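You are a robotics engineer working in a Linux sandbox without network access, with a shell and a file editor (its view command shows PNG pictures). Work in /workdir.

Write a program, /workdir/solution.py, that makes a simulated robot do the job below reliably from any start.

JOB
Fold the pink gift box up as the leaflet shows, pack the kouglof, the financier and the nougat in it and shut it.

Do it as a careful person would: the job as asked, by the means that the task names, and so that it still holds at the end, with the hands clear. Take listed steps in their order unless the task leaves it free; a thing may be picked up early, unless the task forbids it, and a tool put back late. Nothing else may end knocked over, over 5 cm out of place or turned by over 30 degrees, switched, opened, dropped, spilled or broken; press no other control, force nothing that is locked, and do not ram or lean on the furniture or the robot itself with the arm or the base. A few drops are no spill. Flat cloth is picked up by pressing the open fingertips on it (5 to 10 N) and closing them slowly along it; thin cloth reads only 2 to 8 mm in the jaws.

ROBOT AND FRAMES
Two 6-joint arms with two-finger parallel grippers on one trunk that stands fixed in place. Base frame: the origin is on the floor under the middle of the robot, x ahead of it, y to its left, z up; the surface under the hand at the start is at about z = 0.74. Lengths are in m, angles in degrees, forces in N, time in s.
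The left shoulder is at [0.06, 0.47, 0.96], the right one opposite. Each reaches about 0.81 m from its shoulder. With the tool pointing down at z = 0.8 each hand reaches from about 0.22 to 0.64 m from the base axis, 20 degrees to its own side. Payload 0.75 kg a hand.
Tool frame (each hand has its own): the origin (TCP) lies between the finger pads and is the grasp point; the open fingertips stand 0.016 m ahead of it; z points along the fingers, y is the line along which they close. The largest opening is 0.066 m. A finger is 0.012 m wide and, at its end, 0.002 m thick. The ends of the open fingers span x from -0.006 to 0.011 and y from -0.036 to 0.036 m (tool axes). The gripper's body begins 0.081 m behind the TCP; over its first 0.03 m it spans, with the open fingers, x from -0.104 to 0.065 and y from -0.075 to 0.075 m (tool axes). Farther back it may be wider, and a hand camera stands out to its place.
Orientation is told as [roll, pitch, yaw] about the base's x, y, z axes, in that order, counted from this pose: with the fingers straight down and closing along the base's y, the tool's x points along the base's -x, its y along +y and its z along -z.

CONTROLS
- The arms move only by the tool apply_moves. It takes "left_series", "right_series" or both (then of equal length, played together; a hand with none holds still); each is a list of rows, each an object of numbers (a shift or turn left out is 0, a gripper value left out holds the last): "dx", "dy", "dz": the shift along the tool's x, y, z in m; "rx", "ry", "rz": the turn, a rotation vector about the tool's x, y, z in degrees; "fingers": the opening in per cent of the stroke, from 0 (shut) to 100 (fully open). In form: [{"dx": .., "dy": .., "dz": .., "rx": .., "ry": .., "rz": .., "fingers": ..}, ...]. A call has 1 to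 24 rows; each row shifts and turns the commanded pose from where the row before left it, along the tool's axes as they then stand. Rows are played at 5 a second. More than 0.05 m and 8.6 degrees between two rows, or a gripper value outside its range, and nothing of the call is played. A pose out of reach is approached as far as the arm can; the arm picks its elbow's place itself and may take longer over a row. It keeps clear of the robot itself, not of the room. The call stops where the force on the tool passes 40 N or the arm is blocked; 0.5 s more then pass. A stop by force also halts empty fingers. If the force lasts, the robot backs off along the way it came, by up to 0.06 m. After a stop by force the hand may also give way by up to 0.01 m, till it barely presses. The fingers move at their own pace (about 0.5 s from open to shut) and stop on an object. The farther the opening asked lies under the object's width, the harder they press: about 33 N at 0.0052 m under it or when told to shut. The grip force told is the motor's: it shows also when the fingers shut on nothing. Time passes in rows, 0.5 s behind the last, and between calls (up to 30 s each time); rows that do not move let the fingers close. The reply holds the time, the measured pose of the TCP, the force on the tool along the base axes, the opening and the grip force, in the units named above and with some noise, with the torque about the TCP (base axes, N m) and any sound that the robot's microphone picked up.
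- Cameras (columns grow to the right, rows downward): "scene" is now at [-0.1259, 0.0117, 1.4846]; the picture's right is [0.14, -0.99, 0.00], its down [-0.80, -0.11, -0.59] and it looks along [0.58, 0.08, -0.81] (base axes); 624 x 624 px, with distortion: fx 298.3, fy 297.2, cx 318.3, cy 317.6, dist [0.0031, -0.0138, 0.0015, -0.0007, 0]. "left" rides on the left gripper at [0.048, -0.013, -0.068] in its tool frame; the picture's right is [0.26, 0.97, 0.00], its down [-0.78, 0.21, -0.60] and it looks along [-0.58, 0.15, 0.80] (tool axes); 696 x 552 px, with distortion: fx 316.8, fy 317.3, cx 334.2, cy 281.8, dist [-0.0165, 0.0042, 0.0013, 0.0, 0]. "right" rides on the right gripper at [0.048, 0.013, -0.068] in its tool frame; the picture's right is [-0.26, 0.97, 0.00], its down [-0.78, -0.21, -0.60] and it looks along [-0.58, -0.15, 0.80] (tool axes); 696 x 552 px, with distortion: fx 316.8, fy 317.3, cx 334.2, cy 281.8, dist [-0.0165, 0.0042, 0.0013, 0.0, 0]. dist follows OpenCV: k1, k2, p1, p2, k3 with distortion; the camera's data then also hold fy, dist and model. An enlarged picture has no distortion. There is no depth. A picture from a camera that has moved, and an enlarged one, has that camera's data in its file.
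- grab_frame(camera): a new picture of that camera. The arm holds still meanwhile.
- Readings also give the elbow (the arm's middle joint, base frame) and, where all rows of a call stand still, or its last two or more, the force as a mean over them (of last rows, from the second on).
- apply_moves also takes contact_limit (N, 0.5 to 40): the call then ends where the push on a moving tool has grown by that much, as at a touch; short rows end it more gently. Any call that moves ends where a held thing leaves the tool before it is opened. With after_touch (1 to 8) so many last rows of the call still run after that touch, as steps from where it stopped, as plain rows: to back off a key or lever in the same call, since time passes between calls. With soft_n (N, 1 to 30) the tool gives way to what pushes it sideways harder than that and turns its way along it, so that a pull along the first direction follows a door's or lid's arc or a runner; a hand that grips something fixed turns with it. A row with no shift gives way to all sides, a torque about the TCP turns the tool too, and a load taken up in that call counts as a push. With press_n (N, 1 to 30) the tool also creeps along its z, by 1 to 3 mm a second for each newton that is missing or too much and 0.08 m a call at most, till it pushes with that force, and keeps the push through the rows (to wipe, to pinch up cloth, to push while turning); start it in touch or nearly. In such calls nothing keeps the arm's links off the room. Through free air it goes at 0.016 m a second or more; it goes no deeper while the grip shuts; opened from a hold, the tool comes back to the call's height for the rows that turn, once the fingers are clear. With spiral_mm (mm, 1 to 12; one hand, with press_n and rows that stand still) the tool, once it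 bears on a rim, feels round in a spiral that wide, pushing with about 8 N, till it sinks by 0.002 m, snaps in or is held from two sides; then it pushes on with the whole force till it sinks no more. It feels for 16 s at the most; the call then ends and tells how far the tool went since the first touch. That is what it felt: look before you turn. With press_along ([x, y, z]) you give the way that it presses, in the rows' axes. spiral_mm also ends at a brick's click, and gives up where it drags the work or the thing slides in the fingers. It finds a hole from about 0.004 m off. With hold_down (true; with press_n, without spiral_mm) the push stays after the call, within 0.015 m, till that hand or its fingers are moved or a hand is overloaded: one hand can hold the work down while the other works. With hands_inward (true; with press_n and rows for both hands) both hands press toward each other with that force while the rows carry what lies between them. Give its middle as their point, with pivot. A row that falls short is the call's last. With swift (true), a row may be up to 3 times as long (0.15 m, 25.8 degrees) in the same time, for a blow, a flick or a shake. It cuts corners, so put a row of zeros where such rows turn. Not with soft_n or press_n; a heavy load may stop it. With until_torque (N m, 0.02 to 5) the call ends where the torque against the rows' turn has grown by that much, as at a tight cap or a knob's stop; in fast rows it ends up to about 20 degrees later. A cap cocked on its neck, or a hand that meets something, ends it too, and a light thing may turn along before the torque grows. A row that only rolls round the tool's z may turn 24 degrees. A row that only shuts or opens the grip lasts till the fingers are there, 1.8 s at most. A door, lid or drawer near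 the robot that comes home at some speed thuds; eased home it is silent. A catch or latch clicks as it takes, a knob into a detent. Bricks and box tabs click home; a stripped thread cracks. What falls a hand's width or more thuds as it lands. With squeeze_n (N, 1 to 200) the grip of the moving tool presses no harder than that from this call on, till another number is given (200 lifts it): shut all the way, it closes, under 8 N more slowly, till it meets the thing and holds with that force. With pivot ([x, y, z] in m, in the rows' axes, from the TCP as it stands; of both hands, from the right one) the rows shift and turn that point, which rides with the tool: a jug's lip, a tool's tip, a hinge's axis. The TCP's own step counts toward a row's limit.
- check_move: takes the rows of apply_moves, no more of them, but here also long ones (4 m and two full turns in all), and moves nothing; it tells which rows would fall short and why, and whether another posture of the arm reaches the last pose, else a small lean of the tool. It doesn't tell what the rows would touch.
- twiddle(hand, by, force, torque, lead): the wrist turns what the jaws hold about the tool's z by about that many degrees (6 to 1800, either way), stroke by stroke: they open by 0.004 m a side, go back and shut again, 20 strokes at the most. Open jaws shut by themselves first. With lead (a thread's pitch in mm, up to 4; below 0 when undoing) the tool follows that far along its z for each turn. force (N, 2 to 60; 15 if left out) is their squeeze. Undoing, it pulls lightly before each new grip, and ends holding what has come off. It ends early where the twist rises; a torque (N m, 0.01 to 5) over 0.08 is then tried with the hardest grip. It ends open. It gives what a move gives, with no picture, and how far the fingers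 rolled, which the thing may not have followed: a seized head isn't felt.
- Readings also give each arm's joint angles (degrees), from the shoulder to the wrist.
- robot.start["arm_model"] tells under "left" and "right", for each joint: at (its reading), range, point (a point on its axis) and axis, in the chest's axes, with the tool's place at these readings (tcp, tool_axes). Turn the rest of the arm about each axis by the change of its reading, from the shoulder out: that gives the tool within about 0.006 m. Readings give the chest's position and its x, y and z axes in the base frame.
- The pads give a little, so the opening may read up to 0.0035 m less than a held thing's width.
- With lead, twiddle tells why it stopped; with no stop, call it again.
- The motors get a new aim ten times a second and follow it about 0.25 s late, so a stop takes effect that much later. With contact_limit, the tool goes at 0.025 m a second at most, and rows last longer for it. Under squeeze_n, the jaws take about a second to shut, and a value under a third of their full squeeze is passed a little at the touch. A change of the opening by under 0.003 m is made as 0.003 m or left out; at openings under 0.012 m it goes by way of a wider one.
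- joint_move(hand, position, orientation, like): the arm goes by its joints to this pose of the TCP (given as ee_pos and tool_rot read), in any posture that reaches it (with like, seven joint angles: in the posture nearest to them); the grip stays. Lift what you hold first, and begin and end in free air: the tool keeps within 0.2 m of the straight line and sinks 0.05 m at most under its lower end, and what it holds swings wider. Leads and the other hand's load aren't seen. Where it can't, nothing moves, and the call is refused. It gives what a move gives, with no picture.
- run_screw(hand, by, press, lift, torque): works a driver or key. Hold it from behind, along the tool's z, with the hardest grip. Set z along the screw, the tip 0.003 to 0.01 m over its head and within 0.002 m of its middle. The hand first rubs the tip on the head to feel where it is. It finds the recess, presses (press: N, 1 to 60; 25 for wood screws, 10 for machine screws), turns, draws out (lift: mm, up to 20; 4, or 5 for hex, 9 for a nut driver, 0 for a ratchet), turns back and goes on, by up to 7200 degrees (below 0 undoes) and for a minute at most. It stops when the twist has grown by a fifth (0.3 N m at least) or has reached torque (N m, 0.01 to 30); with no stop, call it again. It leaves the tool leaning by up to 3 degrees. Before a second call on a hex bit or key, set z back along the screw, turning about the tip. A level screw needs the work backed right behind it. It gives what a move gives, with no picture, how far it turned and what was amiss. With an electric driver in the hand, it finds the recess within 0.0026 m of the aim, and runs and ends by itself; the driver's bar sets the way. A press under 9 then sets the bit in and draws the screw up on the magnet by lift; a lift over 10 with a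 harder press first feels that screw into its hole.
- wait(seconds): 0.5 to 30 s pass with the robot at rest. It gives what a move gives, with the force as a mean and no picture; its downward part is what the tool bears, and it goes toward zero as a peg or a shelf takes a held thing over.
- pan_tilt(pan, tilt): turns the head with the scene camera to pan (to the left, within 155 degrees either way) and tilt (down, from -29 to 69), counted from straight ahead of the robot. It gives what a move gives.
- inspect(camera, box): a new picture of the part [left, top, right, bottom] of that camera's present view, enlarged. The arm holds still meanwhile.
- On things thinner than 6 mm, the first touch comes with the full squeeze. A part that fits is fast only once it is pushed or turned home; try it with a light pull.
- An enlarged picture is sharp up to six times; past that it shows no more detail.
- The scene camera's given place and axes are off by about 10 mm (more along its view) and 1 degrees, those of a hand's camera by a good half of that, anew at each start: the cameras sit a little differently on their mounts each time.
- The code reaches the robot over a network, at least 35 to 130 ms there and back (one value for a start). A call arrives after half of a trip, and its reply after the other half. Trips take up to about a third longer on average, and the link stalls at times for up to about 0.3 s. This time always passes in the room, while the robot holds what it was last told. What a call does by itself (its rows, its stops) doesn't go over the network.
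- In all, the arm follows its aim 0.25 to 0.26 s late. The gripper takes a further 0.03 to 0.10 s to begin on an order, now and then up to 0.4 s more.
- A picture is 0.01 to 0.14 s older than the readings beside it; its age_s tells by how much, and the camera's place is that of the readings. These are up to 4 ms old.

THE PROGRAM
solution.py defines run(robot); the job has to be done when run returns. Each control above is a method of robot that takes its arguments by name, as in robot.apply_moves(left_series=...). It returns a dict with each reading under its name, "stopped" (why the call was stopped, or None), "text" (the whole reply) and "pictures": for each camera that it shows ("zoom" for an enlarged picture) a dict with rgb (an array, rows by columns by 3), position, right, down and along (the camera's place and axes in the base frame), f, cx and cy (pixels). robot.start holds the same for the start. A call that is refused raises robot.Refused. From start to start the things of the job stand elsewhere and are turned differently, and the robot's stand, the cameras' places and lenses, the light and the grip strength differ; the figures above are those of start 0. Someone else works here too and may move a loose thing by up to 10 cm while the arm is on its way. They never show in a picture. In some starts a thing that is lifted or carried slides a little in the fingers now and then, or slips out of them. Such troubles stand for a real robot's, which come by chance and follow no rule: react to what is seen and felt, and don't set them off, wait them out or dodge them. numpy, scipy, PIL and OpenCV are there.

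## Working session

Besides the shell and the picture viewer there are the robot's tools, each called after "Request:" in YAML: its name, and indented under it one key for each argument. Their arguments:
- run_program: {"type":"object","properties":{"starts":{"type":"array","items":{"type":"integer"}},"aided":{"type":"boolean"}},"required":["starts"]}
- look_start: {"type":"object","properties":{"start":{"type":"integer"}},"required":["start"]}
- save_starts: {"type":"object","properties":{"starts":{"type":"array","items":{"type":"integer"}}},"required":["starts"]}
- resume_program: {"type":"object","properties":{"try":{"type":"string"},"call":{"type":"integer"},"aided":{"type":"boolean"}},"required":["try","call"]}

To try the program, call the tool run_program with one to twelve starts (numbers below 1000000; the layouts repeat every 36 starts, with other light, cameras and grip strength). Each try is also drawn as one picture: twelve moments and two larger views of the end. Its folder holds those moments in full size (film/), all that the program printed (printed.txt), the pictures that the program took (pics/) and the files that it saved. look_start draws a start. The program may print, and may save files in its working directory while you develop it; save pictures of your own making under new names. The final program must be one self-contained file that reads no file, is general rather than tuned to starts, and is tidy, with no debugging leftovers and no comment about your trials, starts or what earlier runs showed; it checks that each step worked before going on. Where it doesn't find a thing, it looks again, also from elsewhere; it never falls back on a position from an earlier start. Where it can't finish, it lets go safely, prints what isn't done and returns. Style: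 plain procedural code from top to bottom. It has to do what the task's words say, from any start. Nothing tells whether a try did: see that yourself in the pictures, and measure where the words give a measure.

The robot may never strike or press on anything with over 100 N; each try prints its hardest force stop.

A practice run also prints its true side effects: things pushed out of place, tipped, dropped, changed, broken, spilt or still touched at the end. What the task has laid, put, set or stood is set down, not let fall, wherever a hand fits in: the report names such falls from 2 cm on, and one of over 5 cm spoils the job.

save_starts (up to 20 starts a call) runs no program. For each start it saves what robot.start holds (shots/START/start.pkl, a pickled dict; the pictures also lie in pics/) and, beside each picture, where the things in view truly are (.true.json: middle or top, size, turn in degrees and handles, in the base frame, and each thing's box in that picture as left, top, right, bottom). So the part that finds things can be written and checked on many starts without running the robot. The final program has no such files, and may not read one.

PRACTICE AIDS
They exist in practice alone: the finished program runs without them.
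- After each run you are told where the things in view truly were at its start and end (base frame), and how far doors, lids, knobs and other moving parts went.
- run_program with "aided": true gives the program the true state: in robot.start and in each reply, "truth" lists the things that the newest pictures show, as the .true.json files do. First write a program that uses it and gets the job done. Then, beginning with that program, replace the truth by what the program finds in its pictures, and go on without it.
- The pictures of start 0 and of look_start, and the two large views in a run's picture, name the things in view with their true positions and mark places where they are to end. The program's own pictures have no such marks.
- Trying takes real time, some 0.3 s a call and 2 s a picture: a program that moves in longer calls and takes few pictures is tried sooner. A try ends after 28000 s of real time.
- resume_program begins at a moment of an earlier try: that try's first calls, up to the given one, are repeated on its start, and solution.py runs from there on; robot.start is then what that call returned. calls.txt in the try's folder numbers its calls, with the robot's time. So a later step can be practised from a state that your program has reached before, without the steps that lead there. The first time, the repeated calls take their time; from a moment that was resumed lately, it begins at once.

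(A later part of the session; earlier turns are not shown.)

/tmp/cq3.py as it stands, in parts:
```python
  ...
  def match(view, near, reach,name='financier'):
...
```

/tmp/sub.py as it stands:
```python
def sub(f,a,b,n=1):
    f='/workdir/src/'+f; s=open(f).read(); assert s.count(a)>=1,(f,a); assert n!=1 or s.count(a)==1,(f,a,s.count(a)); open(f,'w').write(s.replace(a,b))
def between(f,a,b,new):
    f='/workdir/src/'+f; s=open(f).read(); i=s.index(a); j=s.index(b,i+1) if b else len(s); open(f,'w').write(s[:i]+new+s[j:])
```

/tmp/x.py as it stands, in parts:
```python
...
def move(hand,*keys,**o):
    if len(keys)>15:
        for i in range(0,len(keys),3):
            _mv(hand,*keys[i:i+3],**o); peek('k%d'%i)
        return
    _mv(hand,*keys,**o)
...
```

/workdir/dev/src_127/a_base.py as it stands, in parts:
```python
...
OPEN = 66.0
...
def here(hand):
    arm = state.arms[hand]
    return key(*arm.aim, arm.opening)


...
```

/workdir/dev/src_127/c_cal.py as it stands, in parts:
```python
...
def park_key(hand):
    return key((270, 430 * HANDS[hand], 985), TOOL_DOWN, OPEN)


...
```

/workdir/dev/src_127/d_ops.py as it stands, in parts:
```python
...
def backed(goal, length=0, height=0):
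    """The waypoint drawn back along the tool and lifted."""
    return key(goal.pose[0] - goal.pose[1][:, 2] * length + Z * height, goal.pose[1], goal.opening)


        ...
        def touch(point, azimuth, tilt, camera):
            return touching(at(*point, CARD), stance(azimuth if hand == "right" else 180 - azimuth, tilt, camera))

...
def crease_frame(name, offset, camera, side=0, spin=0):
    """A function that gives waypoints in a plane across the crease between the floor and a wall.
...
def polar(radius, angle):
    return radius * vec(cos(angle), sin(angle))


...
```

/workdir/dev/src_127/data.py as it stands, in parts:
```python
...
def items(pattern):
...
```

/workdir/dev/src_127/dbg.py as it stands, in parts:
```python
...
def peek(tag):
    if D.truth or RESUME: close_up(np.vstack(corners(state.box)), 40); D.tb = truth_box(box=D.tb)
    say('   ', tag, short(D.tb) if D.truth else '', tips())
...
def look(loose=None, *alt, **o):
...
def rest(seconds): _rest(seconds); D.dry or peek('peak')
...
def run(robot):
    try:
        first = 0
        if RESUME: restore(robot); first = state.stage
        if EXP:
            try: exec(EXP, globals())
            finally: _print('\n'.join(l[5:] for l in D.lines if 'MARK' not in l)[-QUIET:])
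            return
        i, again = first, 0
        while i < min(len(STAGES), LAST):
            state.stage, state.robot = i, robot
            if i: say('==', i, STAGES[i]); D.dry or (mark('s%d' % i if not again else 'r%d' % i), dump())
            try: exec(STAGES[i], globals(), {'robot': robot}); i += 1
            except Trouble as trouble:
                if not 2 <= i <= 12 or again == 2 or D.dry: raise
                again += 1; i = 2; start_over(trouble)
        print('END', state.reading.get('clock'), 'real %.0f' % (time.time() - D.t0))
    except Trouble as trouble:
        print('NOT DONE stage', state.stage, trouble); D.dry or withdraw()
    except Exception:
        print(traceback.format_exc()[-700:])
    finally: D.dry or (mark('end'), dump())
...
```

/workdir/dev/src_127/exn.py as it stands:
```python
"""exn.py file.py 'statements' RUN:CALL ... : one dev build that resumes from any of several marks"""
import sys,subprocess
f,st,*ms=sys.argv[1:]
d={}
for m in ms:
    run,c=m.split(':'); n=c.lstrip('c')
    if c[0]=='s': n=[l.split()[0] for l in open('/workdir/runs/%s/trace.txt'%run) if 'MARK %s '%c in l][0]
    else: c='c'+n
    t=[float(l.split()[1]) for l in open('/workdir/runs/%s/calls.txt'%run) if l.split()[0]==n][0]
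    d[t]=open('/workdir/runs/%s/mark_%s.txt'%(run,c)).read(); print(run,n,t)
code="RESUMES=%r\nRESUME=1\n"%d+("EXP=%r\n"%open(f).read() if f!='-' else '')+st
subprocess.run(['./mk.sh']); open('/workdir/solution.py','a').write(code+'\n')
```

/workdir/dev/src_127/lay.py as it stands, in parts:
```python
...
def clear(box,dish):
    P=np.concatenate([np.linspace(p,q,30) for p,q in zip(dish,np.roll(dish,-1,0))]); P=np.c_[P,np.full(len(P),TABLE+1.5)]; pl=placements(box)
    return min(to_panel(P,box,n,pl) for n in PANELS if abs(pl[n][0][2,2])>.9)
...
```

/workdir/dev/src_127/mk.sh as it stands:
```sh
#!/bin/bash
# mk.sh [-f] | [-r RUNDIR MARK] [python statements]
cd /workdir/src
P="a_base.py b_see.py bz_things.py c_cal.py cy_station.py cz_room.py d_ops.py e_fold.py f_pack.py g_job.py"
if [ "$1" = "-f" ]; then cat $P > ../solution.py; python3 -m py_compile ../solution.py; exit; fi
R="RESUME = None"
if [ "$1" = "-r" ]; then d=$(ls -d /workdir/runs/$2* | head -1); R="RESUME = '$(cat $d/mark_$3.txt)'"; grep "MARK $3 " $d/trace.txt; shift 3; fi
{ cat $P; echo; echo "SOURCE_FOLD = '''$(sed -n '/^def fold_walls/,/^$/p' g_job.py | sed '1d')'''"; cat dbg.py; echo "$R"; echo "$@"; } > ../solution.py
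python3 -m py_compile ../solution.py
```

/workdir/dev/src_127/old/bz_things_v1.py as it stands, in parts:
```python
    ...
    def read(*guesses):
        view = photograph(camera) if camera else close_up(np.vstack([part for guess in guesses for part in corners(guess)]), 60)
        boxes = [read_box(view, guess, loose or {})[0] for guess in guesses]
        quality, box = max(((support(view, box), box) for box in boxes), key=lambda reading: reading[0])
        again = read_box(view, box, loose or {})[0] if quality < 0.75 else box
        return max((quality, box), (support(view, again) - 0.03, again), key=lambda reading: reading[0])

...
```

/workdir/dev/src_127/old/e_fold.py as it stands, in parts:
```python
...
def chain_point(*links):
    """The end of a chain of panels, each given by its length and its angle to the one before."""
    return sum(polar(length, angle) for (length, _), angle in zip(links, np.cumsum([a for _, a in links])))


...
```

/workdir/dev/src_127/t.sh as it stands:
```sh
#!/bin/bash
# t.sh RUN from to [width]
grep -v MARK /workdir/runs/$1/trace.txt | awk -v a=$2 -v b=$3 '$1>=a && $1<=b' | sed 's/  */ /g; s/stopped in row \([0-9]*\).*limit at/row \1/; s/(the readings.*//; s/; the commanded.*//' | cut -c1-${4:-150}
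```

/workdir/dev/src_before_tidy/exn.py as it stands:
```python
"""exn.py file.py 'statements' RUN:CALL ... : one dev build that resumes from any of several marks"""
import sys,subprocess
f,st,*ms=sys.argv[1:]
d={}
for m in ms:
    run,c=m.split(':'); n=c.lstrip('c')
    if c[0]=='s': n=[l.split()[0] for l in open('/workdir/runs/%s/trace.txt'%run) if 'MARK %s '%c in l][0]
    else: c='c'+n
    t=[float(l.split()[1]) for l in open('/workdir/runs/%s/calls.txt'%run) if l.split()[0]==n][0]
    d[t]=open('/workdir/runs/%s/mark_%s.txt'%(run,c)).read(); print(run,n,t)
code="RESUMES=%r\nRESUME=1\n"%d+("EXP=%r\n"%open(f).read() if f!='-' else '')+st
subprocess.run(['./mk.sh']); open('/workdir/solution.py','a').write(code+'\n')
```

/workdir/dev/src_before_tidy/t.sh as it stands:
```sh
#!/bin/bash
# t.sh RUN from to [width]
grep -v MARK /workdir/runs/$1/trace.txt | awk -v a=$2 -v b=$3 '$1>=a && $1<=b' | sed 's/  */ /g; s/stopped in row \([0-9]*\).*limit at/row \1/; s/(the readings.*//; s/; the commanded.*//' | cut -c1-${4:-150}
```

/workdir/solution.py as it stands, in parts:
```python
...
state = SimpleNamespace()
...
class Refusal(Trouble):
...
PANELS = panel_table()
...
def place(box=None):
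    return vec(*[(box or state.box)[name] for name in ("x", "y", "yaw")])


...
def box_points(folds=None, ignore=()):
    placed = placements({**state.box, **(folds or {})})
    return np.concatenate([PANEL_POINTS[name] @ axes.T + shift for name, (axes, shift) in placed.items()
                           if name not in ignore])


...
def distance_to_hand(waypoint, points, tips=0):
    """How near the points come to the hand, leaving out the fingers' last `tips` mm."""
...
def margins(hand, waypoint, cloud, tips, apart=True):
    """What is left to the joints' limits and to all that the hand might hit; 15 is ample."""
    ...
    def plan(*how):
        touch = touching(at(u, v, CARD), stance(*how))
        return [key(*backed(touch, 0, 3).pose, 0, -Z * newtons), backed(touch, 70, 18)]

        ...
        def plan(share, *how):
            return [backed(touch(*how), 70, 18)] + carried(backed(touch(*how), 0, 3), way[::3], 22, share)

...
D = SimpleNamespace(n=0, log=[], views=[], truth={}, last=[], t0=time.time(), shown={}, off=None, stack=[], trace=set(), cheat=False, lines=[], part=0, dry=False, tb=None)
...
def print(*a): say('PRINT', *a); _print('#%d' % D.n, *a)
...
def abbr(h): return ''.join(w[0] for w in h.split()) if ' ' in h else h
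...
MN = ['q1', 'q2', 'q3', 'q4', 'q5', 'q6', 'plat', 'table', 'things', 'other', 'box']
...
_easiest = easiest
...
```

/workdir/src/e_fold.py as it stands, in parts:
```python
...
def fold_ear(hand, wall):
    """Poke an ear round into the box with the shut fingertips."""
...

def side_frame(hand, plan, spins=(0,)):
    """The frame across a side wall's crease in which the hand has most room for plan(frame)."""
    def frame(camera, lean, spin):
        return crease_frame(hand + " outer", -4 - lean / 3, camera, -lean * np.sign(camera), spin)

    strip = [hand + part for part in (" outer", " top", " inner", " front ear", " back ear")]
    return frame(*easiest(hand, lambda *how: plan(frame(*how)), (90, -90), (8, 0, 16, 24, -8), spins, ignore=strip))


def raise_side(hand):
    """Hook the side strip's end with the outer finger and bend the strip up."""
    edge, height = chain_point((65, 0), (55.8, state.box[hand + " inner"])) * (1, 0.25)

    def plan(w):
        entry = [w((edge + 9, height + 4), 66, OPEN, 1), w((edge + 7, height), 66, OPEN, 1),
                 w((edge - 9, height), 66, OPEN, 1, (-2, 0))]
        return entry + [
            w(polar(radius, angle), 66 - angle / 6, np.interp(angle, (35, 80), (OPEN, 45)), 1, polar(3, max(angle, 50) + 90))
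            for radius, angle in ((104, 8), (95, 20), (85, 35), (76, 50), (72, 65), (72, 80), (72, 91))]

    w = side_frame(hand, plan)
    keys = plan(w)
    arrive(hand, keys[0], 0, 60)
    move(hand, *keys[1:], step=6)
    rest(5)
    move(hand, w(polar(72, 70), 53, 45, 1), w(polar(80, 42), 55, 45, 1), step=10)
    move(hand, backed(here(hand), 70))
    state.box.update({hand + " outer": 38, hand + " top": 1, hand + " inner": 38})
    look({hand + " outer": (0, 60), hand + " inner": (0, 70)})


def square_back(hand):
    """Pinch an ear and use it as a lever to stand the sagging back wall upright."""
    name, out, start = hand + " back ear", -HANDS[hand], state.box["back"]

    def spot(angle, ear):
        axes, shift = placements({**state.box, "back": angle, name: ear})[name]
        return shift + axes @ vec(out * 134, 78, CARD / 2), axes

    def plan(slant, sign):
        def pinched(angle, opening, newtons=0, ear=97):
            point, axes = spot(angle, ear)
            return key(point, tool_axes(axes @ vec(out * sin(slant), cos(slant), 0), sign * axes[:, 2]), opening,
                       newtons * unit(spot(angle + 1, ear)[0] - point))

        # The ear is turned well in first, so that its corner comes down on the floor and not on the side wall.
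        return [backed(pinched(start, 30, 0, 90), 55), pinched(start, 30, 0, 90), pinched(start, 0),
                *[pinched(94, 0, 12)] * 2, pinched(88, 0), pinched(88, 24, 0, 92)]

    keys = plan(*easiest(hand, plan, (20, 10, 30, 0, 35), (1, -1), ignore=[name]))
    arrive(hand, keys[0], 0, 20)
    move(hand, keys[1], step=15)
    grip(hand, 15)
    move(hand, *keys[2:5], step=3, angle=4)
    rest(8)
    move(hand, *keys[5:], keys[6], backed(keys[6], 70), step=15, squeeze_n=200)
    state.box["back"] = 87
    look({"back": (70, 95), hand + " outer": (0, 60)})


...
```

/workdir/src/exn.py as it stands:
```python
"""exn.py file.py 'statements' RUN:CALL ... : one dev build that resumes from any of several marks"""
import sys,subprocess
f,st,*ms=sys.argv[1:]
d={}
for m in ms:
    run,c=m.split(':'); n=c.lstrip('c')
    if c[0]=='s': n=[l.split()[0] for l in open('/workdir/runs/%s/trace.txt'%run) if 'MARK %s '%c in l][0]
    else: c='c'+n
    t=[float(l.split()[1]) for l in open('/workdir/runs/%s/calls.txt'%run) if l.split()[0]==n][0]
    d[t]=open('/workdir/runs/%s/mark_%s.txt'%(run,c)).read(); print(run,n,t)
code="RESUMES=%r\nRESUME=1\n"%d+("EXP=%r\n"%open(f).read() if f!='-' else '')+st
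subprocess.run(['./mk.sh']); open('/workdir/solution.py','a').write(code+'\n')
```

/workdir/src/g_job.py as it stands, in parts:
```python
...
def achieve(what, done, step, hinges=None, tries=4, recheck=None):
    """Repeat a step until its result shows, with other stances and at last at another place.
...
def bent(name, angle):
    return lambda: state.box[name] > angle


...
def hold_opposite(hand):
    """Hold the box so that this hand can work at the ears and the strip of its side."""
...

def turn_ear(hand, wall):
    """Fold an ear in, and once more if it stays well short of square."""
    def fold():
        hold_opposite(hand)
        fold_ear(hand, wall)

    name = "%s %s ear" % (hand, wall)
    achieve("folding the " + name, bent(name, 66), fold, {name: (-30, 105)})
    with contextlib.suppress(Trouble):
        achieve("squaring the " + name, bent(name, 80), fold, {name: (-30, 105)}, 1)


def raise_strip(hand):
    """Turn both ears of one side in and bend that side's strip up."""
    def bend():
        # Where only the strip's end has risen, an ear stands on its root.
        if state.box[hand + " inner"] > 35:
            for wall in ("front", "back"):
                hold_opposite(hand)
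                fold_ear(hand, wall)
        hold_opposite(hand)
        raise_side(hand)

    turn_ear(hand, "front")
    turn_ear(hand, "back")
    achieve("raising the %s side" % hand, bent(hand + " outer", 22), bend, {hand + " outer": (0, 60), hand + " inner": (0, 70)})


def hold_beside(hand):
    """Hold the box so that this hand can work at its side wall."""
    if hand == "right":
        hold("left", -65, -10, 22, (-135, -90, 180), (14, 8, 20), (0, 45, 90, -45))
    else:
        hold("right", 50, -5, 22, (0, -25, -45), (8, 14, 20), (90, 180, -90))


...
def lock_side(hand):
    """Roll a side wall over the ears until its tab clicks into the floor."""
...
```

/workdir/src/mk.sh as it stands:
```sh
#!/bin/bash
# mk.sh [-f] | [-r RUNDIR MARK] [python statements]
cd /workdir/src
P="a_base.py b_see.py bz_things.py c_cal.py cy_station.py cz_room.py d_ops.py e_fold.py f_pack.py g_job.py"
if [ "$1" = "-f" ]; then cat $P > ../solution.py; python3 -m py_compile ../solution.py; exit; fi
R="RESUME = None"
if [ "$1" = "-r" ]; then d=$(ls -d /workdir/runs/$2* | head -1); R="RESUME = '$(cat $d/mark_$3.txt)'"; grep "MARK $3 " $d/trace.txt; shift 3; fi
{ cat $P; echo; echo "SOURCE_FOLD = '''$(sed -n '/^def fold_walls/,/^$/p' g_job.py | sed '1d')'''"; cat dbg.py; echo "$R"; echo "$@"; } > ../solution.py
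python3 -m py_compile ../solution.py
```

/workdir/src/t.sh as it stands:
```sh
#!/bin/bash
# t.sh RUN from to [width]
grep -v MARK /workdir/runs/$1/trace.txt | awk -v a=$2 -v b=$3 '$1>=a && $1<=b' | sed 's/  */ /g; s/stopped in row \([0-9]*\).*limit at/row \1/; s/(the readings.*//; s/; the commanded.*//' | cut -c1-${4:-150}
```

```bash
cd /workdir/src; ./t.sh 132_start65 560 1010 150 | grep -v "pressed\|look ([-0-9 ]*) | q [0-9.]* *$" | cut -c1-150; grep -A3 "raise_side" ../runs/1[1-3]*_start*/trace.txt | grep " look" | grep -v "ro [2-9][0-9]" | grep -v 132_start48 | cut -c9-120 | head -20
```

```text
 564 grip l[-37 -51 35 e 3 2 3 F 1 1 0 g2]
 585 fold_ear left front
 591 peak (335 112 -96) lfe 145 l[-82 -28 19 e -0 -3 -1 F -2 3 1 g0] r[31 0 3 e 1 0 2 F -1 -1 26 g0]
 594 look (335 112 -96) lfe 86 | q 0.93 
 594 raise_side left
 602 peak (335 112 -96) lo 69 lt 11 li 77 l[-85 -4 91 e 5 2 3 F -2 -0 2 g45] r[31 0 3 e 1 0 2 F -1 -1 26 g0]
 605 look (335 112 -96) lt 1 li 45 | q 0.93 
 605 == 10 lock_side("left")
 626 crease_top left
 641 peak (334 110 -96) lo 81 lt 96 li 7 l[-107 -5 61 e -3 1 -1 F -2 4 24 g0] r[50 -5 4 e 1 -0 2 F -0 -0 22 g0]
 643 look (334 110 -96) lt 56 li 27 | q 0.97 lt 62!56
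 643 roll_over left
 643 plan l (-90,8,0) | box -10
 653 look (335 109 -97) li 40 | q 0.95 lt 40!57 li 60!40
 660 look (335 109 -97) lo 52 | q 0.94 lt 42!57 li 55!40
 661 look (335 109 -97) | q 0.94 lt 42!57 li 54!40
 673 crease_top left
 686 peak (336 108 -97) lo 30 lt 121 li -0 l[-148 -2 42 e -43 5 -20 F -10 -6 8 g0] r[50 -5 4 e 1 -0 2 F -1 1 21 g0]
 688 look (336 107 -98) lo 49 lt 72 li 21 | q 0.96 lt 39!72 li 54!21
 688 roll_over left
 688 plan l (-90,8,0) | box -16
 697 look (338 105 -99) li 32 | q 0.94 lt 44!72 li 65!32
 704 look (337 103 -99) lo 52 | q 0.95 lt 46!72 li 60!32
 705 look (337 103 -99) | q 0.96 lt 46!72 li 60!32
 705 plan r (-45,14,180) | q6 3
 708 look (337 103 -99) | q 0.95 li 60!32
 715 crease_top left
 728 peak (337 103 -99) lo 60 lt 106 li 1 l[-122 -5 59 e -18 2 -3 F -5 -14 32 g0] r[50 -4 3 e 0 1 1 F -4 1 20 g0]
 730 look (338 103 -100) lo 52 lt 72 li 24 | q 0.95 lt 41!72 li 57!24
 730 roll_over left
 730 plan l (-90,8,0) | box -18
 741 look (339 101 -101) li 32 | q 0.93 lt 43!72 li 64!32
 748 look (339 98 -101) | q 0.95 lt 47!72 li 59!32
 748 carry [330. 110. -97.]
 749 look (339 98 -101) | q 0.95 lt 47!72 li 59!32
 752 look (339 98 -101) | q 0.95 lt 48!72 li 59!32
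 754 grip l[-41 -54 30 e -1 -2 -2 F 1 0 3 g2]
 759 look (333 110 -97) | q 0.94 lt 48!72 li 58!32
 760 look (333 110 -97) | q 0.94 lt 49!72 li 58!32
 760 plan r (-45,14,180) | q6 5
 763 look (333 110 -97) | q 0.92 li 58!32
 773 crease_top left
 788 peak (333 115 -98) lfe 89 lbe 89 lo 89 lt 98 li 62 l[-98 -6 52 e 6 1 -10 F 16 -0 6 g0] r[47 -7 4 e -2 -2 2 F -5 1 18 g0]
 790 look (333 115 -98) lo 52 lt 72 li 28 | q 0.96 lt 47!72 li 56!28
 790 roll_over left
 790 plan l (-90,8,0) | box -18
 801 look (333 112 -99) lfe 86 li 33 | q 0.94 lt 44!72 li 65!33
 808 look (333 110 -99) lbe 86 | q 0.94 lt 45!72 li 62!33
 808 carry [320. 150. -97.]
 809 look (333 110 -99) | q 0.94 lt 45!72 li 62!33
 812 look (333 110 -99) | q 0.95 lt 46!72 li 62!33
 815 grip l[-41 -51 31 e -1 0 -1 F -2 -1 1 g2]
 820 look (324 150 -97) | q 0.95 lt 46!72 li 60!33
 821 look (324 150 -97) | q 0.93 lt 47!72 li 60!33
 821 plan r (-45,14,180) | q6 4
 824 look (324 150 -97) | q 0.94 li 59!33
 832 crease_top left
 844 peak (324 152 -97) lo 56 lt 127 li -22 l[-131 -4 55 e -27 3 -7 F -8 -10 27 g0] r[50 -5 3 e 0 -0 -0 F -7 2 20 g0]
 846 look (326 150 -98) lo 52 lt 76 li 5 | q 0.96 lt 39!76 li 41!5
 846 roll_over left
 850 PRINT While locking the left wall: the left arm does not reach [328. 244. 775.].
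 850 withdraw
 860 look (325 148 -98) | q 0.95 lt 45!76 li 35!5
 861 look (325 148 -98) | q 0.95 lt 45!76 li 35!5
 861 plan r (-45,14,180) | q6 2
 875 crease_top left
 885 STOP row 5 40 N 
 885 PRINT While locking the left wall: a move was stopped: row 5 40 N 
 885 withdraw
 894 look (325 148 -98) | q 0.95 lt 52!76 li 29!5
 894 PRINT The folding is taken up anew: locking the left wall did not work.
 894 withdraw
 895 look (325 148 -98) | q 0.95 lt 53!76 li 28!5
 895 == 2 raise_back()
 895 == 3 raise_front()
 895 == 4 work_at((365, 140, -93))
 895 == 5 raise_strip("right")
 895 == 6 work_at((330, 110, -81))
 895 == 7 lock_side("right")
 895 == 8 work_at((330, 110, -97))
 895 == 9 raise_strip("left")
 895 == 10 lock_side("left")
 895 carry [330. 110. -97.]
 896 look (325 148 -98) | q 0.95 lt 54!76 li 28!5
 899 look (325 148 -98) | q 0.94 lt 54!76 li 28!5
 901 grip l[-41 -54 29 e -1 -2 -3 F -1 -0 2 g2]
 906 look (332 111 -97) | q 0.95 lt 56!76 li 28!5
 907 look (332 111 -97) | q 0.95 lt 57!76 li 27!5
 907 plan r (-45,14,180) | q6 5
 917 crease_top left
 932 peak (337 114 -102) lo 69 lt 84 li 27 l[-112 -3 61 e -7 3 -2 F 5 -17 33 g0] r[47 -5 3 e -1 -0 0 F -8 3 17 g0]
 934 look (337 114 -103) lo 52 lt 76 li 12 | q 0.96 lt 45!76 li 43!12
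 934 roll_over left
 934 plan l (-90,16,0) | box 5
 944 heard: click
 946 look (336 112 -102) lo 90 lt 85 li 94 | q 0.96 
 946 click_home left
 952 look (336 112 -102) lt 95 li 84 | q 0.95 
 952 == 11 fold_wing("left")
 952 bend_wing left
 960 peak (336 112 -102) lbe 89 lw 81 l[-99 47 119 e -2 2 -1 F -3 -3 -0 g9] r[53 -5 4 e 1 -1 0 F -3 0 21 g0]
 962 look (336 112 -102) lw 44 | q 0.92 
 962 pinch_wing left
 971 peak (336 111 -102) lw 163 l[-68 60 118 e -3 4 0 F -2 -3 1 g13] r[53 -5 4 e 2 -1 0 F -3 1 20 g0]
 973 look (336 111 -102) lw 97 | q 0.94 
 973 == 12 fold_wing("right")
 992 bend_wing right
 992 plan r (80,35,1) | other -8
 999 STOP stopped in row 14 (right hand): the held thing left the tool
1002 peak (336 109 -102) lfe 89 rw 66 l[-20 -8 3 e -0 -0 0 F 3 5 10 g0] r[102 48 120 e 2 -1 -0 F 6 -1 1 g8]
1004 look (336 109 -102) lid -8 rw 35 | q 0.88 
1004 pinch_wing right
1004 plan r (60,1) | box 3
111_start36/trace.txt- 571     look (328 115 -95) lt 1 li 47 | q 0.95 
111_start37/trace.txt- 532     look (319 109 -97) lt 1 li 46 | q 0.97 
111_start38/trace.txt- 508     look (335 109 -95) lt 1 li 43 | q 0.94 
111_start39/trace.txt- 541     look (326 108 -97) lt 1 li 46 | q 0.97 
111_start40/trace.txt- 536     look (328 105 -97) lt 1 li 46 | q 0.96 
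111_start41/trace.txt- 559     look (336 112 -96) lt 1 li 45 | q 0.97 
111_start42/trace.txt- 540     look (331 111 -96) lt 1 li 45 | q 0.96 
111_start44/trace.txt- 490     look (320 107 -97) lt 1 li 43 | q 0.95 
111_start45/trace.txt- 558     look (328 110 -96) lt 1 li 46 | q 0.93 
111_start53/trace.txt- 683     look (326 101 -98) lid -19 lt 1 li 46 | q 0.95 E [4.8 4.4 1.4]
112_start39/trace.txt- 513     look (326 109 -97) lt 1 li 48 | q 0.97 
115_start20/trace.txt- 670     look (336 113 -96) lt 1 li 44 | q 0.97 
115_start22/trace.txt- 495     look (334 111 -95) lt 1 li 44 | q 0.95 
115_start24/trace.txt- 698     look (331 111 -97) lt 1 li 45 | q 0.95 
115_start27/trace.txt- 538     look (330 103 -100) li 47 | q 0.97 
115_start27/trace.txt- 546     look (329 101 -100)  | q 0.97 
115_start27/trace.txt- 569     look (329 100 -100)  | q 0.97 
115_start27/trace.txt- 577     look (328 98 -100)  | q 0.97 
115_start27/trace.txt- 615     look (325 145 -97)  | q 0.97 
115_start27/trace.txt- 623     look (324 143 -97)  | q 0.97 
```

```bash
cd /workdir/src; cat > /tmp/e2.py <<'E'
exec(open('/workdir/solution.py').read()); print=_print
import glob,sys
def load(run,c):
    D.n, s, D.off, name = pickle.loads(zlib.decompress(base64.b64decode(open('/workdir/runs/%s/mark_c%s.txt'%(run,c)).read())))
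    vars(state).update(s); state.bad_choices=[]
class Got(Exception): pass
def arrive(hand,k,*a): raise Got
def easiest(hand,plan,*ch,**o):
    best=_easiest(hand,plan,*ch,**o); keys=plan(*best)
    near={n:[round(distance_to_hand(k,box_points(None,[m for m in PANELS if m!=n]),22)) for k in keys] for n in PANELS if n not in o.get('ignore',())}
    print('   ',best,{n:v for n,v in near.items() if min(v)<6},' '.join('%s %.0f'%(n,v) for n,v in zip(MN,np.min([margins(hand,k,box_points(None,o.get('ignore',())),22) for k in keys],0)) if v<8))
    return best
if __name__=='__main__':
  for d in sorted(glob.glob('/workdir/runs/132_start*')):
    run=d.split('/')[-1]
    if not glob.glob(d+'/trace.txt'): continue
    for l in open(d+'/trace.txt'):
        m=re.match(r'\s*(\d+) roll_over left',l)
        if not m: continue
        load(run,m[1]); print(run,m[1],place().round(),{abbr(h):round(state.box[h]) for h in ('back','lid','left wing','left outer','left top','left inner')},end='')
        try: _roll_over('left')
        except Got: pass
E
python3 /tmp/e2.py; grep -n "^ 6[4-5][0-9] \|^ 62[0-9]" ../runs/132_start65/calls.txt | head -0; ls ../runs/132_start65/pics | sed -n '1p;$p'; cat vw.py sheet.py
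```

```text
132_start22 544 [328. 109. -95.] {'back': 89, 'lid': -24, 'lw': 0, 'lo': 50, 'lt': 66, 'li': 30}    (-90, 8, 0) {'lid': [40, 40, 40, 40, 40, 40, 30, 15, 9, 5], 'left wing': [40, 40, 40, 40, 32, 26, 22, 18, 10, 5]} other 5 box 6
132_start29 543 [325. 108. -97.] {'back': 88, 'lid': -21, 'lw': 0, 'lo': 50, 'lt': 66, 'li': 30}    (-90, 8, 0) {'lid': [40, 40, 40, 40, 40, 40, 28, 12, 6, 2], 'left wing': [40, 40, 40, 40, 31, 25, 21, 16, 7, 2]} box 3
132_start47 562 [330. 108. -96.] {'back': 89, 'lid': -21, 'lw': 0, 'lo': 51, 'lt': 61, 'li': 25}    (-90, 8, 0) {'lid': [40, 40, 40, 40, 40, 40, 28, 10, 4, 0], 'flap': [40, 40, 40, 40, 40, 40, 30, 9, 5, 7], 'left wing': [40, 40, 40, 40, 30, 24, 20, 15, 5, 0]} box 0
132_start55 521 [326. 145. -92.] {'back': 88, 'lid': -24, 'lw': 0, 'lo': 52, 'lt': 54, 'li': 45}    (-90, 8, 0) {} box 8
132_start56 565 [327. 108. -96.] {'back': 90, 'lid': -19, 'lw': 0, 'lo': 50, 'lt': 65, 'li': 20}    (-90, 8, 0) {'lid': [40, 40, 40, 40, 40, 40, 27, 7, 0, -2], 'flap': [40, 40, 40, 40, 40, 40, 30, 7, 1, 3], 'left wing': [40, 40, 40, 40, 29, 23, 18, 13, 3, -3]} other 2 box -3
132_start58 581 [329. 107. -96.] {'back': 88, 'lid': -21, 'lw': 0, 'lo': 55, 'lt': 39, 'li': 44}    (-90, 8, 0) {'lid': [40, 40, 40, 40, 40, 40, 29, 13, 8, 4], 'left wing': [40, 40, 40, 40, 31, 25, 21, 16, 8, 3]} box 4
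132_start60 622 [326. 108. -98.] {'back': 88, 'lid': -21, 'lw': 0, 'lo': 51, 'lt': 69, 'li': 33}    (-90, 8, 0) {'lid': [40, 40, 40, 40, 40, 40, 28, 12, 6, 2], 'left wing': [40, 40, 40, 40, 31, 25, 21, 16, 7, 2]} other 6 box 3
132_start63 578 [332. 108. -96.] {'back': 89, 'lid': -22, 'lw': 0, 'lo': 52, 'lt': 53, 'li': 43}    (-90, 16, 0) {} q5 6 box 7
132_start65 643 [331. 110. -96.] {'back': 87, 'lid': -10, 'lw': 0, 'lo': 50, 'lt': 62, 'li': 24}    (-90, 8, 0) {'lid': [40, 40, 40, 40, 40, 40, 25, 4, -7, -8], 'flap': [40, 40, 40, 40, 40, 40, 29, 7, -7, -5], 'left wing': [40, 40, 40, 39, 26, 20, 15, 9, -1, -9]} box -10
132_start65 688 [333. 106. -97.] {'back': 88, 'lid': -7, 'lw': 0, 'lo': 52, 'lt': 39, 'li': 54}    (-90, 8, 0) {'lid': [40, 40, 40, 40, 40, 40, 24, 3, -10, -13], 'flap': [40, 40, 40, 40, 40, 40, 29, 7, -12, -11], 'left wing': [40, 40, 40, 37, 24, 18, 14, 7, -3, -13]} box -16
132_start65 730 [334. 102. -99.] {'back': 89, 'lid': -9, 'lw': 0, 'lo': 54, 'lt': 41, 'li': 57}    (-90, 8, 0) {'lid': [40, 40, 40, 40, 40, 39, 24, 2, -10, -15], 'flap': [40, 40, 40, 40, 40, 40, 29, 7, -12, -14], 'left wing': [40, 40, 40, 37, 24, 18, 13, 7, -3, -13]} box -18
132_start65 790 [329. 114. -97.] {'back': 89, 'lid': -8, 'lw': 0, 'lo': 53, 'lt': 47, 'li': 56}    (-90, 8, 0) {'lid': [40, 40, 40, 40, 40, 39, 24, 2, -10, -15], 'flap': [40, 40, 40, 40, 40, 40, 29, 7, -12, -14], 'left wing': [40, 40, 40, 37, 24, 18, 13, 6, -3, -13]} box -18
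132_start65 846 [322. 150. -98.] {'back': 87, 'lid': -5, 'lw': 0, 'lo': 56, 'lt': 39, 'li': 41}    (90, 8, 0) {} 
132_start65 934 [ 333.  113. -102.] {'back': 89, 'lid': -8, 'lw': 0, 'lo': 55, 'lt': 45, 'li': 43}    (-90, 16, 0) {'lid': [40, 40, 40, 40, 40, 40, 34, 16, 7, 4], 'left wing': [40, 40, 40, 40, 38, 32, 28, 22, 12, 4]} q5 8 box 5
000_left.json
996_zoom.png
# vw.py RUN first stop [model]: logged pictures side by side -> /tmp/o.png
import sys
exec(open('/workdir/src/data2.py').read())
out=[]
for v in views(sys.argv[1],int(sys.argv[2]),int(sys.argv[3])):
    im=np.ascontiguousarray(v.raw)
    if len(sys.argv)>4:
        for c in corners(v.belief): cv2.polylines(im,[np.round(project(v,c)).astype(np.int32)],True,(0,0,255),1)
    im=cv2.resize(im,(int(480*im.shape[1]/im.shape[0]),480),interpolation=cv2.INTER_AREA); cv2.putText(im,str(v.n),(5,20),0,0.7,(255,255,0),2); out.append(im)
out=out[:6]
if len(out)>3: out=[cv2.resize(o,(480,480)) for o in out]+[np.zeros((480,480,3),'u1')]*(6-len(out)); im=np.vstack([np.hstack(out[:3]),np.hstack(out[3:])])
else: im=np.hstack(out)
cv2.imwrite('/tmp/o.png',im[...,::-1])
# sheet.py RUN first last [cols] [size]: the program's own pictures -> /tmp/o.png
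import sys,glob,cv2,numpy as np,os
run,a,b=sys.argv[1],int(sys.argv[2]),int(sys.argv[3]); cols=int(sys.argv[4]) if len(sys.argv)>4 else 4; S=int(sys.argv[5]) if len(sys.argv)>5 else 320
fs=sorted((int(os.path.basename(f).split('_')[0]),f) for f in glob.glob('/workdir/runs/%s/pics/*.png'%run))
out=[]
for n,f in fs:
    if a<=n<=b and ('scene' not in f or os.environ.get('ALL')):
        im=cv2.imread(f); im=cv2.resize(im,(S,S),interpolation=cv2.INTER_AREA); cv2.putText(im,os.path.basename(f)[:-4],(4,16),0,0.55,(0,255,255),2); out.append(im)
out=out[:cols*4]; out+=[np.zeros((S,S,3),'u1')]*(-len(out)%cols)
cv2.imwrite('/tmp/o.png',np.vstack([np.hstack(out[i:i+cols]) for i in range(0,len(out),cols)])); print(len(out))
```

```bash
cd /workdir/src; grep -h "lid -\?[0-9]" ../runs/132_start65/trace.txt | head -12 | cut -c1-130; cat > /tmp/e3.py <<'E'
__name__='x'; exec(open('/tmp/e2.py').read())
out=[]
def easiest(hand,plan,*ch,**o):
    best=_easiest(hand,plan,*ch,**o); keys=plan(*best)
    out.append(str(best).replace(' ','')+' '.join('%s %.0f'%(n,v) for n,v in zip(MN,np.min([margins(hand,k,box_points(None,o.get('ignore',())),22) for k in keys],0)) if v<7))
    return best
def press(hand,touch,n): state.arms[hand].aim=touch.pose
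clear_hands=look=lambda *a,**k:None
holding=lambda *a:False
for pl in [(330,110,-97),(330,110,-103),(330,140,-97),(330,140,-103),(330,170,-97),(350,110,-97),(350,140,-103),(310,110,-97),(330,80,-97),(330,110,-110),(330,140,-110),(330,110,-88)]:
    load('132_start65',643); state.box.update(zip(('x','y','yaw'),pl)); state.box['lid']=-9; out.clear()
    state.arms['left'].aim=park_key('left').pose; state.obstacles=np.zeros((1,3))
    hold_beside('left')
    for f in (_roll_over,_crease_top,_click_home):
        try: f('left')
        except Got: pass
    print(pl,' | '.join(out))
E
python3 /tmp/e3.py
```

```text
 180     peak (294 181 -61) back 79 lid 44 flap -8 l[-1 2 146 e -1 -6 -4 F 1 2 3 g3] r[84 -20 5 e -1 -1 3 F 2 -4 26 g0]
 183     look (294 181 -61) back 34 lid 24 flap -0 | q 0.95  lid 18!24 flap 5!-0
 191     peak (294 182 -61) back 147 lid -37 lbe -30 rbe -30 l[-1 33 17 e -1 1 2 F 1 8 17 g45] r[85 -20 4 e -1 -1 2 F 4 -4 26 g0]
 200     look (293 181 -61) back 86 lid -11 flap 3 lbe -14 | q 0.97 
1004     look (336 109 -102) lid -8 rw 35 | q 0.88 
1015     look (335 110 -102) lid -12 rw 99 | q 0.92 
1149     peak (337 108 -85) lid -34 flap 87 l[12 113 143 e 2 3 8 F 2 1 9 g8] r[102 -12 65 e 2 3 -1 F -2 3 13 g0]
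1151     look (335 109 -84 tilt 1) lid -13 flap 42 | q 0.89 
1192     look (325 111 -84) lid 88 | q 0.96 
1207     peak (324 113 -85) back 91 lid 91 flap 88 l[-5 -43 57 e -4 -2 -3 F 1 -1 10 g0]
1212     look (323 114 -85)  | q 0.91  lid 84!91
(330, 110, -97) (-45,14,180)q6 5 | (-90,8,0)box -11 | (90,8,90) | (90,8,90)
(330, 110, -103) (-45,8,90)plat 3 box 3 | (-90,16,0)other -7 box 6 | (-90,8,60) | (90,8,90)
(330, 140, -97) (-45,14,180)q6 4 | (-90,8,0)box -11 | (90,8,90) | (90,8,90)
(330, 140, -103) (-25,14,180)q6 0 box 5 | (-90,16,0)q5 6 box 6 | (90,8,90) | (90,8,90)
(330, 170, -97) (-25,20,180)q6 7 box 0 | (-90,8,0)box -11 | (90,8,90) | (90,8,90)
(350, 110, -97) (-45,14,90) | (-90,8,0)other 1 box -11 | (90,8,90) | (90,8,90)
(350, 140, -103) (-45,14,90) | (-90,16,0)other 0 box 6 | (90,8,90) | (90,8,90)
(310, 110, -97) (-25,14,180)box 5 | (-90,8,0)box -11 | (90,8,90) | (90,8,90)
(330, 80, -97) (-45,14,180)q6 5 | (-90,8,0)box -11 | (90,8,90) | (90,8,90)
(330, 110, -110) (-45,8,90)plat 0 box 3 | (-90,16,0)other -7 box 6 | (-90,8,60) | (90,8,90)
(330, 140, -110) (-45,20,180)q6 1 box 4 | (-90,16,0)box 6 | (90,8,90) | (90,8,90)
(330, 110, -88) (-45,14,180) | (-90,8,0)box -11 | (90,8,90) | (90,8,90)
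```

```bash
cd /workdir/src; cat > /tmp/p.py <<'E'
exec(open('/tmp/sub.py').read())
between('e_fold.py','def side_frame(','def raise_side(','''def side_frame(hand, plan, spins=(0,), shifts=(0,)):
    """The frame across a side wall's crease in which the hand has most room for plan(frame)."""
    def frame(camera, lean, spin, shift):
        return crease_frame(hand + " outer", shift - 4 - lean / 3, camera, -lean * np.sign(camera), spin)

    strip = [hand + part for part in (" outer", " top", " inner", " front ear", " back ear")]
    return frame(*easiest(hand, lambda *how: plan(frame(*how)), (90, -90), (8, 0, 12, 16, 24, -8), spins, shifts, ignore=strip))


''')
sub('e_fold.py','''    w = side_frame(hand, plan)
    keys = plan(w)
    arrive(hand, keys[0], 50, 0)
    move(hand, *keys[1:], step=5, angle=4)''','''    w = side_frame(hand, plan, shifts=(0, -6, -12))
    keys = plan(w)
    arrive(hand, keys[0], 50, 0)
    move(hand, *keys[1:], step=5, angle=4)''')
E
cat /tmp/sub.py; python3 /tmp/p.py; ./mk.sh; python3 /tmp/e2.py | cut -c1-400 | sed 's/40, //g'
```

```text
def sub(f,a,b,n=1):
    f='/workdir/src/'+f; s=open(f).read(); assert s.count(a)>=1,(f,a); assert n!=1 or s.count(a)==1,(f,a,s.count(a)); open(f,'w').write(s.replace(a,b))
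def between(f,a,b,new):
    f='/workdir/src/'+f; s=open(f).read(); i=s.index(a); j=s.index(b,i+1) if b else len(s); open(f,'w').write(s[:i]+new+s[j:])
132_start22 544 [328. 109. -95.] {'back': 89, 'lid': -24, 'lw': 0, 'lo': 50, 'lt': 66, 'li': 30}    (-90, 8, 0, -6) {} other 5
132_start29 543 [325. 108. -97.] {'back': 88, 'lid': -21, 'lw': 0, 'lo': 50, 'lt': 66, 'li': 30}    (-90, 8, 0, -6) {} 
132_start47 562 [330. 108. -96.] {'back': 89, 'lid': -21, 'lw': 0, 'lo': 51, 'lt': 61, 'li': 25}    (-90, 8, 0, -12) {} 
132_start55 521 [326. 145. -92.] {'back': 88, 'lid': -24, 'lw': 0, 'lo': 52, 'lt': 54, 'li': 45}    (-90, 8, 0, -6) {} 
132_start56 565 [327. 108. -96.] {'back': 90, 'lid': -19, 'lw': 0, 'lo': 50, 'lt': 65, 'li': 20}    (-90, 8, 0, -12) {} other 3
132_start58 581 [329. 107. -96.] {'back': 88, 'lid': -21, 'lw': 0, 'lo': 55, 'lt': 39, 'li': 44}    (-90, 8, 0, -6) {} 
132_start60 622 [326. 108. -98.] {'back': 88, 'lid': -21, 'lw': 0, 'lo': 51, 'lt': 69, 'li': 33}    (-90, 8, 0, -6) {} other 6
132_start63 578 [332. 108. -96.] {'back': 89, 'lid': -22, 'lw': 0, 'lo': 52, 'lt': 53, 'li': 43}    (-90, 8, 0, -6) {} 
132_start65 643 [331. 110. -96.] {'back': 87, 'lid': -10, 'lw': 0, 'lo': 50, 'lt': 62, 'li': 24}    (-90, 12, 0, -6) {} q5 7 box 7
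132_start65 688 [333. 106. -97.] {'back': 88, 'lid': -7, 'lw': 0, 'lo': 52, 'lt': 39, 'li': 54}    (-90, 12, 0, -12) {'front': [27, 23, 20, 15, 12, 7, 2]} box 3
132_start65 730 [334. 102. -99.] {'back': 89, 'lid': -9, 'lw': 0, 'lo': 54, 'lt': 41, 'li': 57}    (-90, 12, 0, -12) {'front': [27, 23, 20, 15, 12, 7, 2], 'lid': [30, 11, 6, 4], 'left wing': [33, 27, 23, 16, 8, 4]} box 2
132_start65 790 [329. 114. -97.] {'back': 89, 'lid': -8, 'lw': 0, 'lo': 53, 'lt': 47, 'li': 56}    (-90, 12, 0, -12) {'front': [27, 23, 20, 15, 11, 7, 2], 'lid': [30, 11, 5, 3], 'flap': [33, 10, 5, 8], 'left wing': [33, 27, 23, 16, 7, 3]} box 2
132_start65 846 [322. 150. -98.] {'back': 87, 'lid': -5, 'lw': 0, 'lo': 56, 'lt': 39, 'li': 41}    (-90, 12, 0, -12) {'front': [27, 22, 20, 15, 11, 7, 2], 'lid': [30, 11, 5, 3], 'flap': [33, 10, 5, 7], 'left wing': [33, 27, 22, 16, 7, 3]} box 2
132_start65 934 [ 333.  113. -102.] {'back': 89, 'lid': -8, 'lw': 0, 'lo': 55, 'lt': 45, 'li': 43}    (-90, 16, 0, 0) {'lid': [34, 16, 7, 4], 'left wing': [38, 32, 28, 22, 12, 4]} q5 8 box 5
```

```bash
cd /workdir/src; cat > /tmp/p.py <<'E'
exec(open('/tmp/sub.py').read())
between('e_fold.py','def raise_side(','def square_back(','''def raise_side(hand):
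    """Hook the side strip with the outer finger and bend it up: by its end or, if that stands steep, by its elbow."""
    inner = state.box[hand + " inner"]
    edge, height = chain_point((65, 0), (55.8, inner)) * (1, 0.25)
    way, newtons, opening = ((104, 8), (95, 20), (85, 35), (76, 50), (72, 65), (72, 80), (72, 91)), 3, 45
    if inner > 38:
        edge, height = 70, 0
        way, newtons, opening = ((61, 0), (61, 4), (59, 18), (56, 35), (55, 52), (55, 72)), 7, OPEN

    def plan(w):
        entry = [w((edge + 9, height + 4), 66, OPEN, 1), w((edge + 7, height), 66, OPEN, 1),
                 w((edge - 9, height), 66, OPEN, 1, (-2, 0))]
        return entry + [w(polar(radius, angle), 66 - angle / 6, np.interp(angle, (35, 80), (OPEN, opening)), 1,
                          polar(newtons, max(angle, 50) + 90)) for radius, angle in way]

    w = side_frame(hand, plan)
    keys = plan(w)
    arrive(hand, keys[0], 0, 60)
    move(hand, *keys[1:], step=6)
    rest(5)
    move(hand, w(polar(72, 70), 53, opening, 1), w(polar(80, 42), 55, opening, 1), step=10)
    move(hand, backed(here(hand), 70))
    state.box.update({hand + " outer": 38, hand + " top": 1, hand + " inner": max(38, inner)})
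    look({hand + " outer": (0, 60), hand + " inner": (0, 90)})


''')
between('g_job.py','def turn_ear(','def hold_beside(','''def turn_ear(hand, wall):
    """Fold an ear in, and once more if it stays well short of square; a raised strip shows that it is in."""
    def fold():
        hold_opposite(hand)
        fold_ear(hand, wall)

    name = "%s %s ear" % (hand, wall)
    if state.box[hand + " outer"] > 22:
        return
    achieve("folding the " + name, bent(name, 66), fold, {name: (-30, 105)})
    if state.box[hand + " inner"] < 35:
        with contextlib.suppress(Trouble):
            achieve("squaring the " + name, bent(name, 80), fold, {name: (-30, 105)}, 1)


def raise_strip(hand):
    """Turn both ears of one side in and bend that side's strip up."""
    def bend():
        hold_opposite(hand)
        raise_side(hand)

    turn_ear(hand, "front")
    turn_ear(hand, "back")
    achieve("raising the %s side" % hand, bent(hand + " outer", 22), bend, {hand + " outer": (0, 60), hand + " inner": (0, 90)})


''')
sub('dbg.py',"""print('END', state.reading.get('clock'), 'real %.0f' % (time.time() - D.t0))""","""print('END', state.reading.get('clock'), 'real %.0f' % (time.time() - D.t0), 'MB', __import__('resource').getrusage(0).ru_maxrss // 1024)""")
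E
python3 /tmp/p.py; ./t.sh 115_start27 505 560 130; cat > /tmp/x.py <<'E'
_mv=move
def move(hand,*keys,**o):
    if len(keys)>6:
        for i in range(0,len(keys),2):
            _mv(hand,*keys[i:i+2],**o); peek('k%d'%i)
        return
    _mv(hand,*keys,**o)
hand='left' if state.locked else 'right'
hold_opposite(hand)
raise_side(hand)
move=_mv
lock_side(hand)
E
ls ../runs/132_start48/mark_c4[789]* ../runs/115_start27/mark_c5[34]*
```

```text
 513 peak (325 105 -97) lfe 152 l[-80 -28 21 e 2 -4 1 F 0 3 -3 g0] r[32 0 2 e 2 0 0 F -1 -0 26 g0]
 516 look (325 105 -97) lfe 90 | q 0.95 
 516 fold_ear left back
 523 peak (330 102 -100) back 89 lbe 130 l[-80 25 23 e 1 -0 2 F 0 0 -2 g0] r[34 3 2 e 4 3 0 F 2 -0 26 g0]
 526 look (330 102 -100) lbe 77 | q 0.96 
 526 raise_side left
 535 peak (330 103 -100) lfe 75 lo 6 l[-85 -8 90 e 5 -1 2 F -1 -1 1 g46] r[32 -0 2 e 4 3 0 F 1 1 26 g0]
 538 look (330 103 -100) li 47 | q 0.97 
 546 look (329 101 -100) | q 0.97 
 547 plan r (-45,8,180) | q6 5
 556 pressed r[32 0 2 e 2 0 -0 F -6 2 24 g0]
 557 raise_side left
../runs/115_start27/mark_c53.txt
../runs/132_start48/mark_c470.txt
../runs/132_start48/mark_c498.txt
```

```bash
cd /workdir/src; ls ../runs/115_start27/ | grep mark_c | tr '\n' ' '; python3 exn.py /tmp/x.py "QUIET=3000; D.trace=set()" 132_start48:520 115_start27:557
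```

```text
mark_c1.txt mark_c108.txt mark_c133.txt mark_c146.txt mark_c164.txt mark_c175.txt mark_c202.txt mark_c230.txt mark_c258.txt mark_c273.txt mark_c28.txt mark_c286.txt mark_c300.txt mark_c327.txt mark_c341.txt mark_c368.txt mark_c378.txt mark_c391.txt mark_c401.txt mark_c429.txt mark_c441.txt mark_c457.txt mark_c467.txt mark_c473.txt mark_c504.txt mark_c516.txt mark_c526.txt mark_c53.txt mark_c557.txt mark_c577.txt mark_c601.txt mark_c638.txt mark_c659.txt mark_c660.txt mark_c683.txt mark_c718.txt mark_c738.txt mark_c764.txt mark_c800.txt mark_c821.txt mark_c822.txt mark_c849.txt mark_c880.txt mark_c900.txt mark_c924.txt mark_c959.txt mark_c980.txt 132_start48 520 1030.1
115_start27 557 960.2
```

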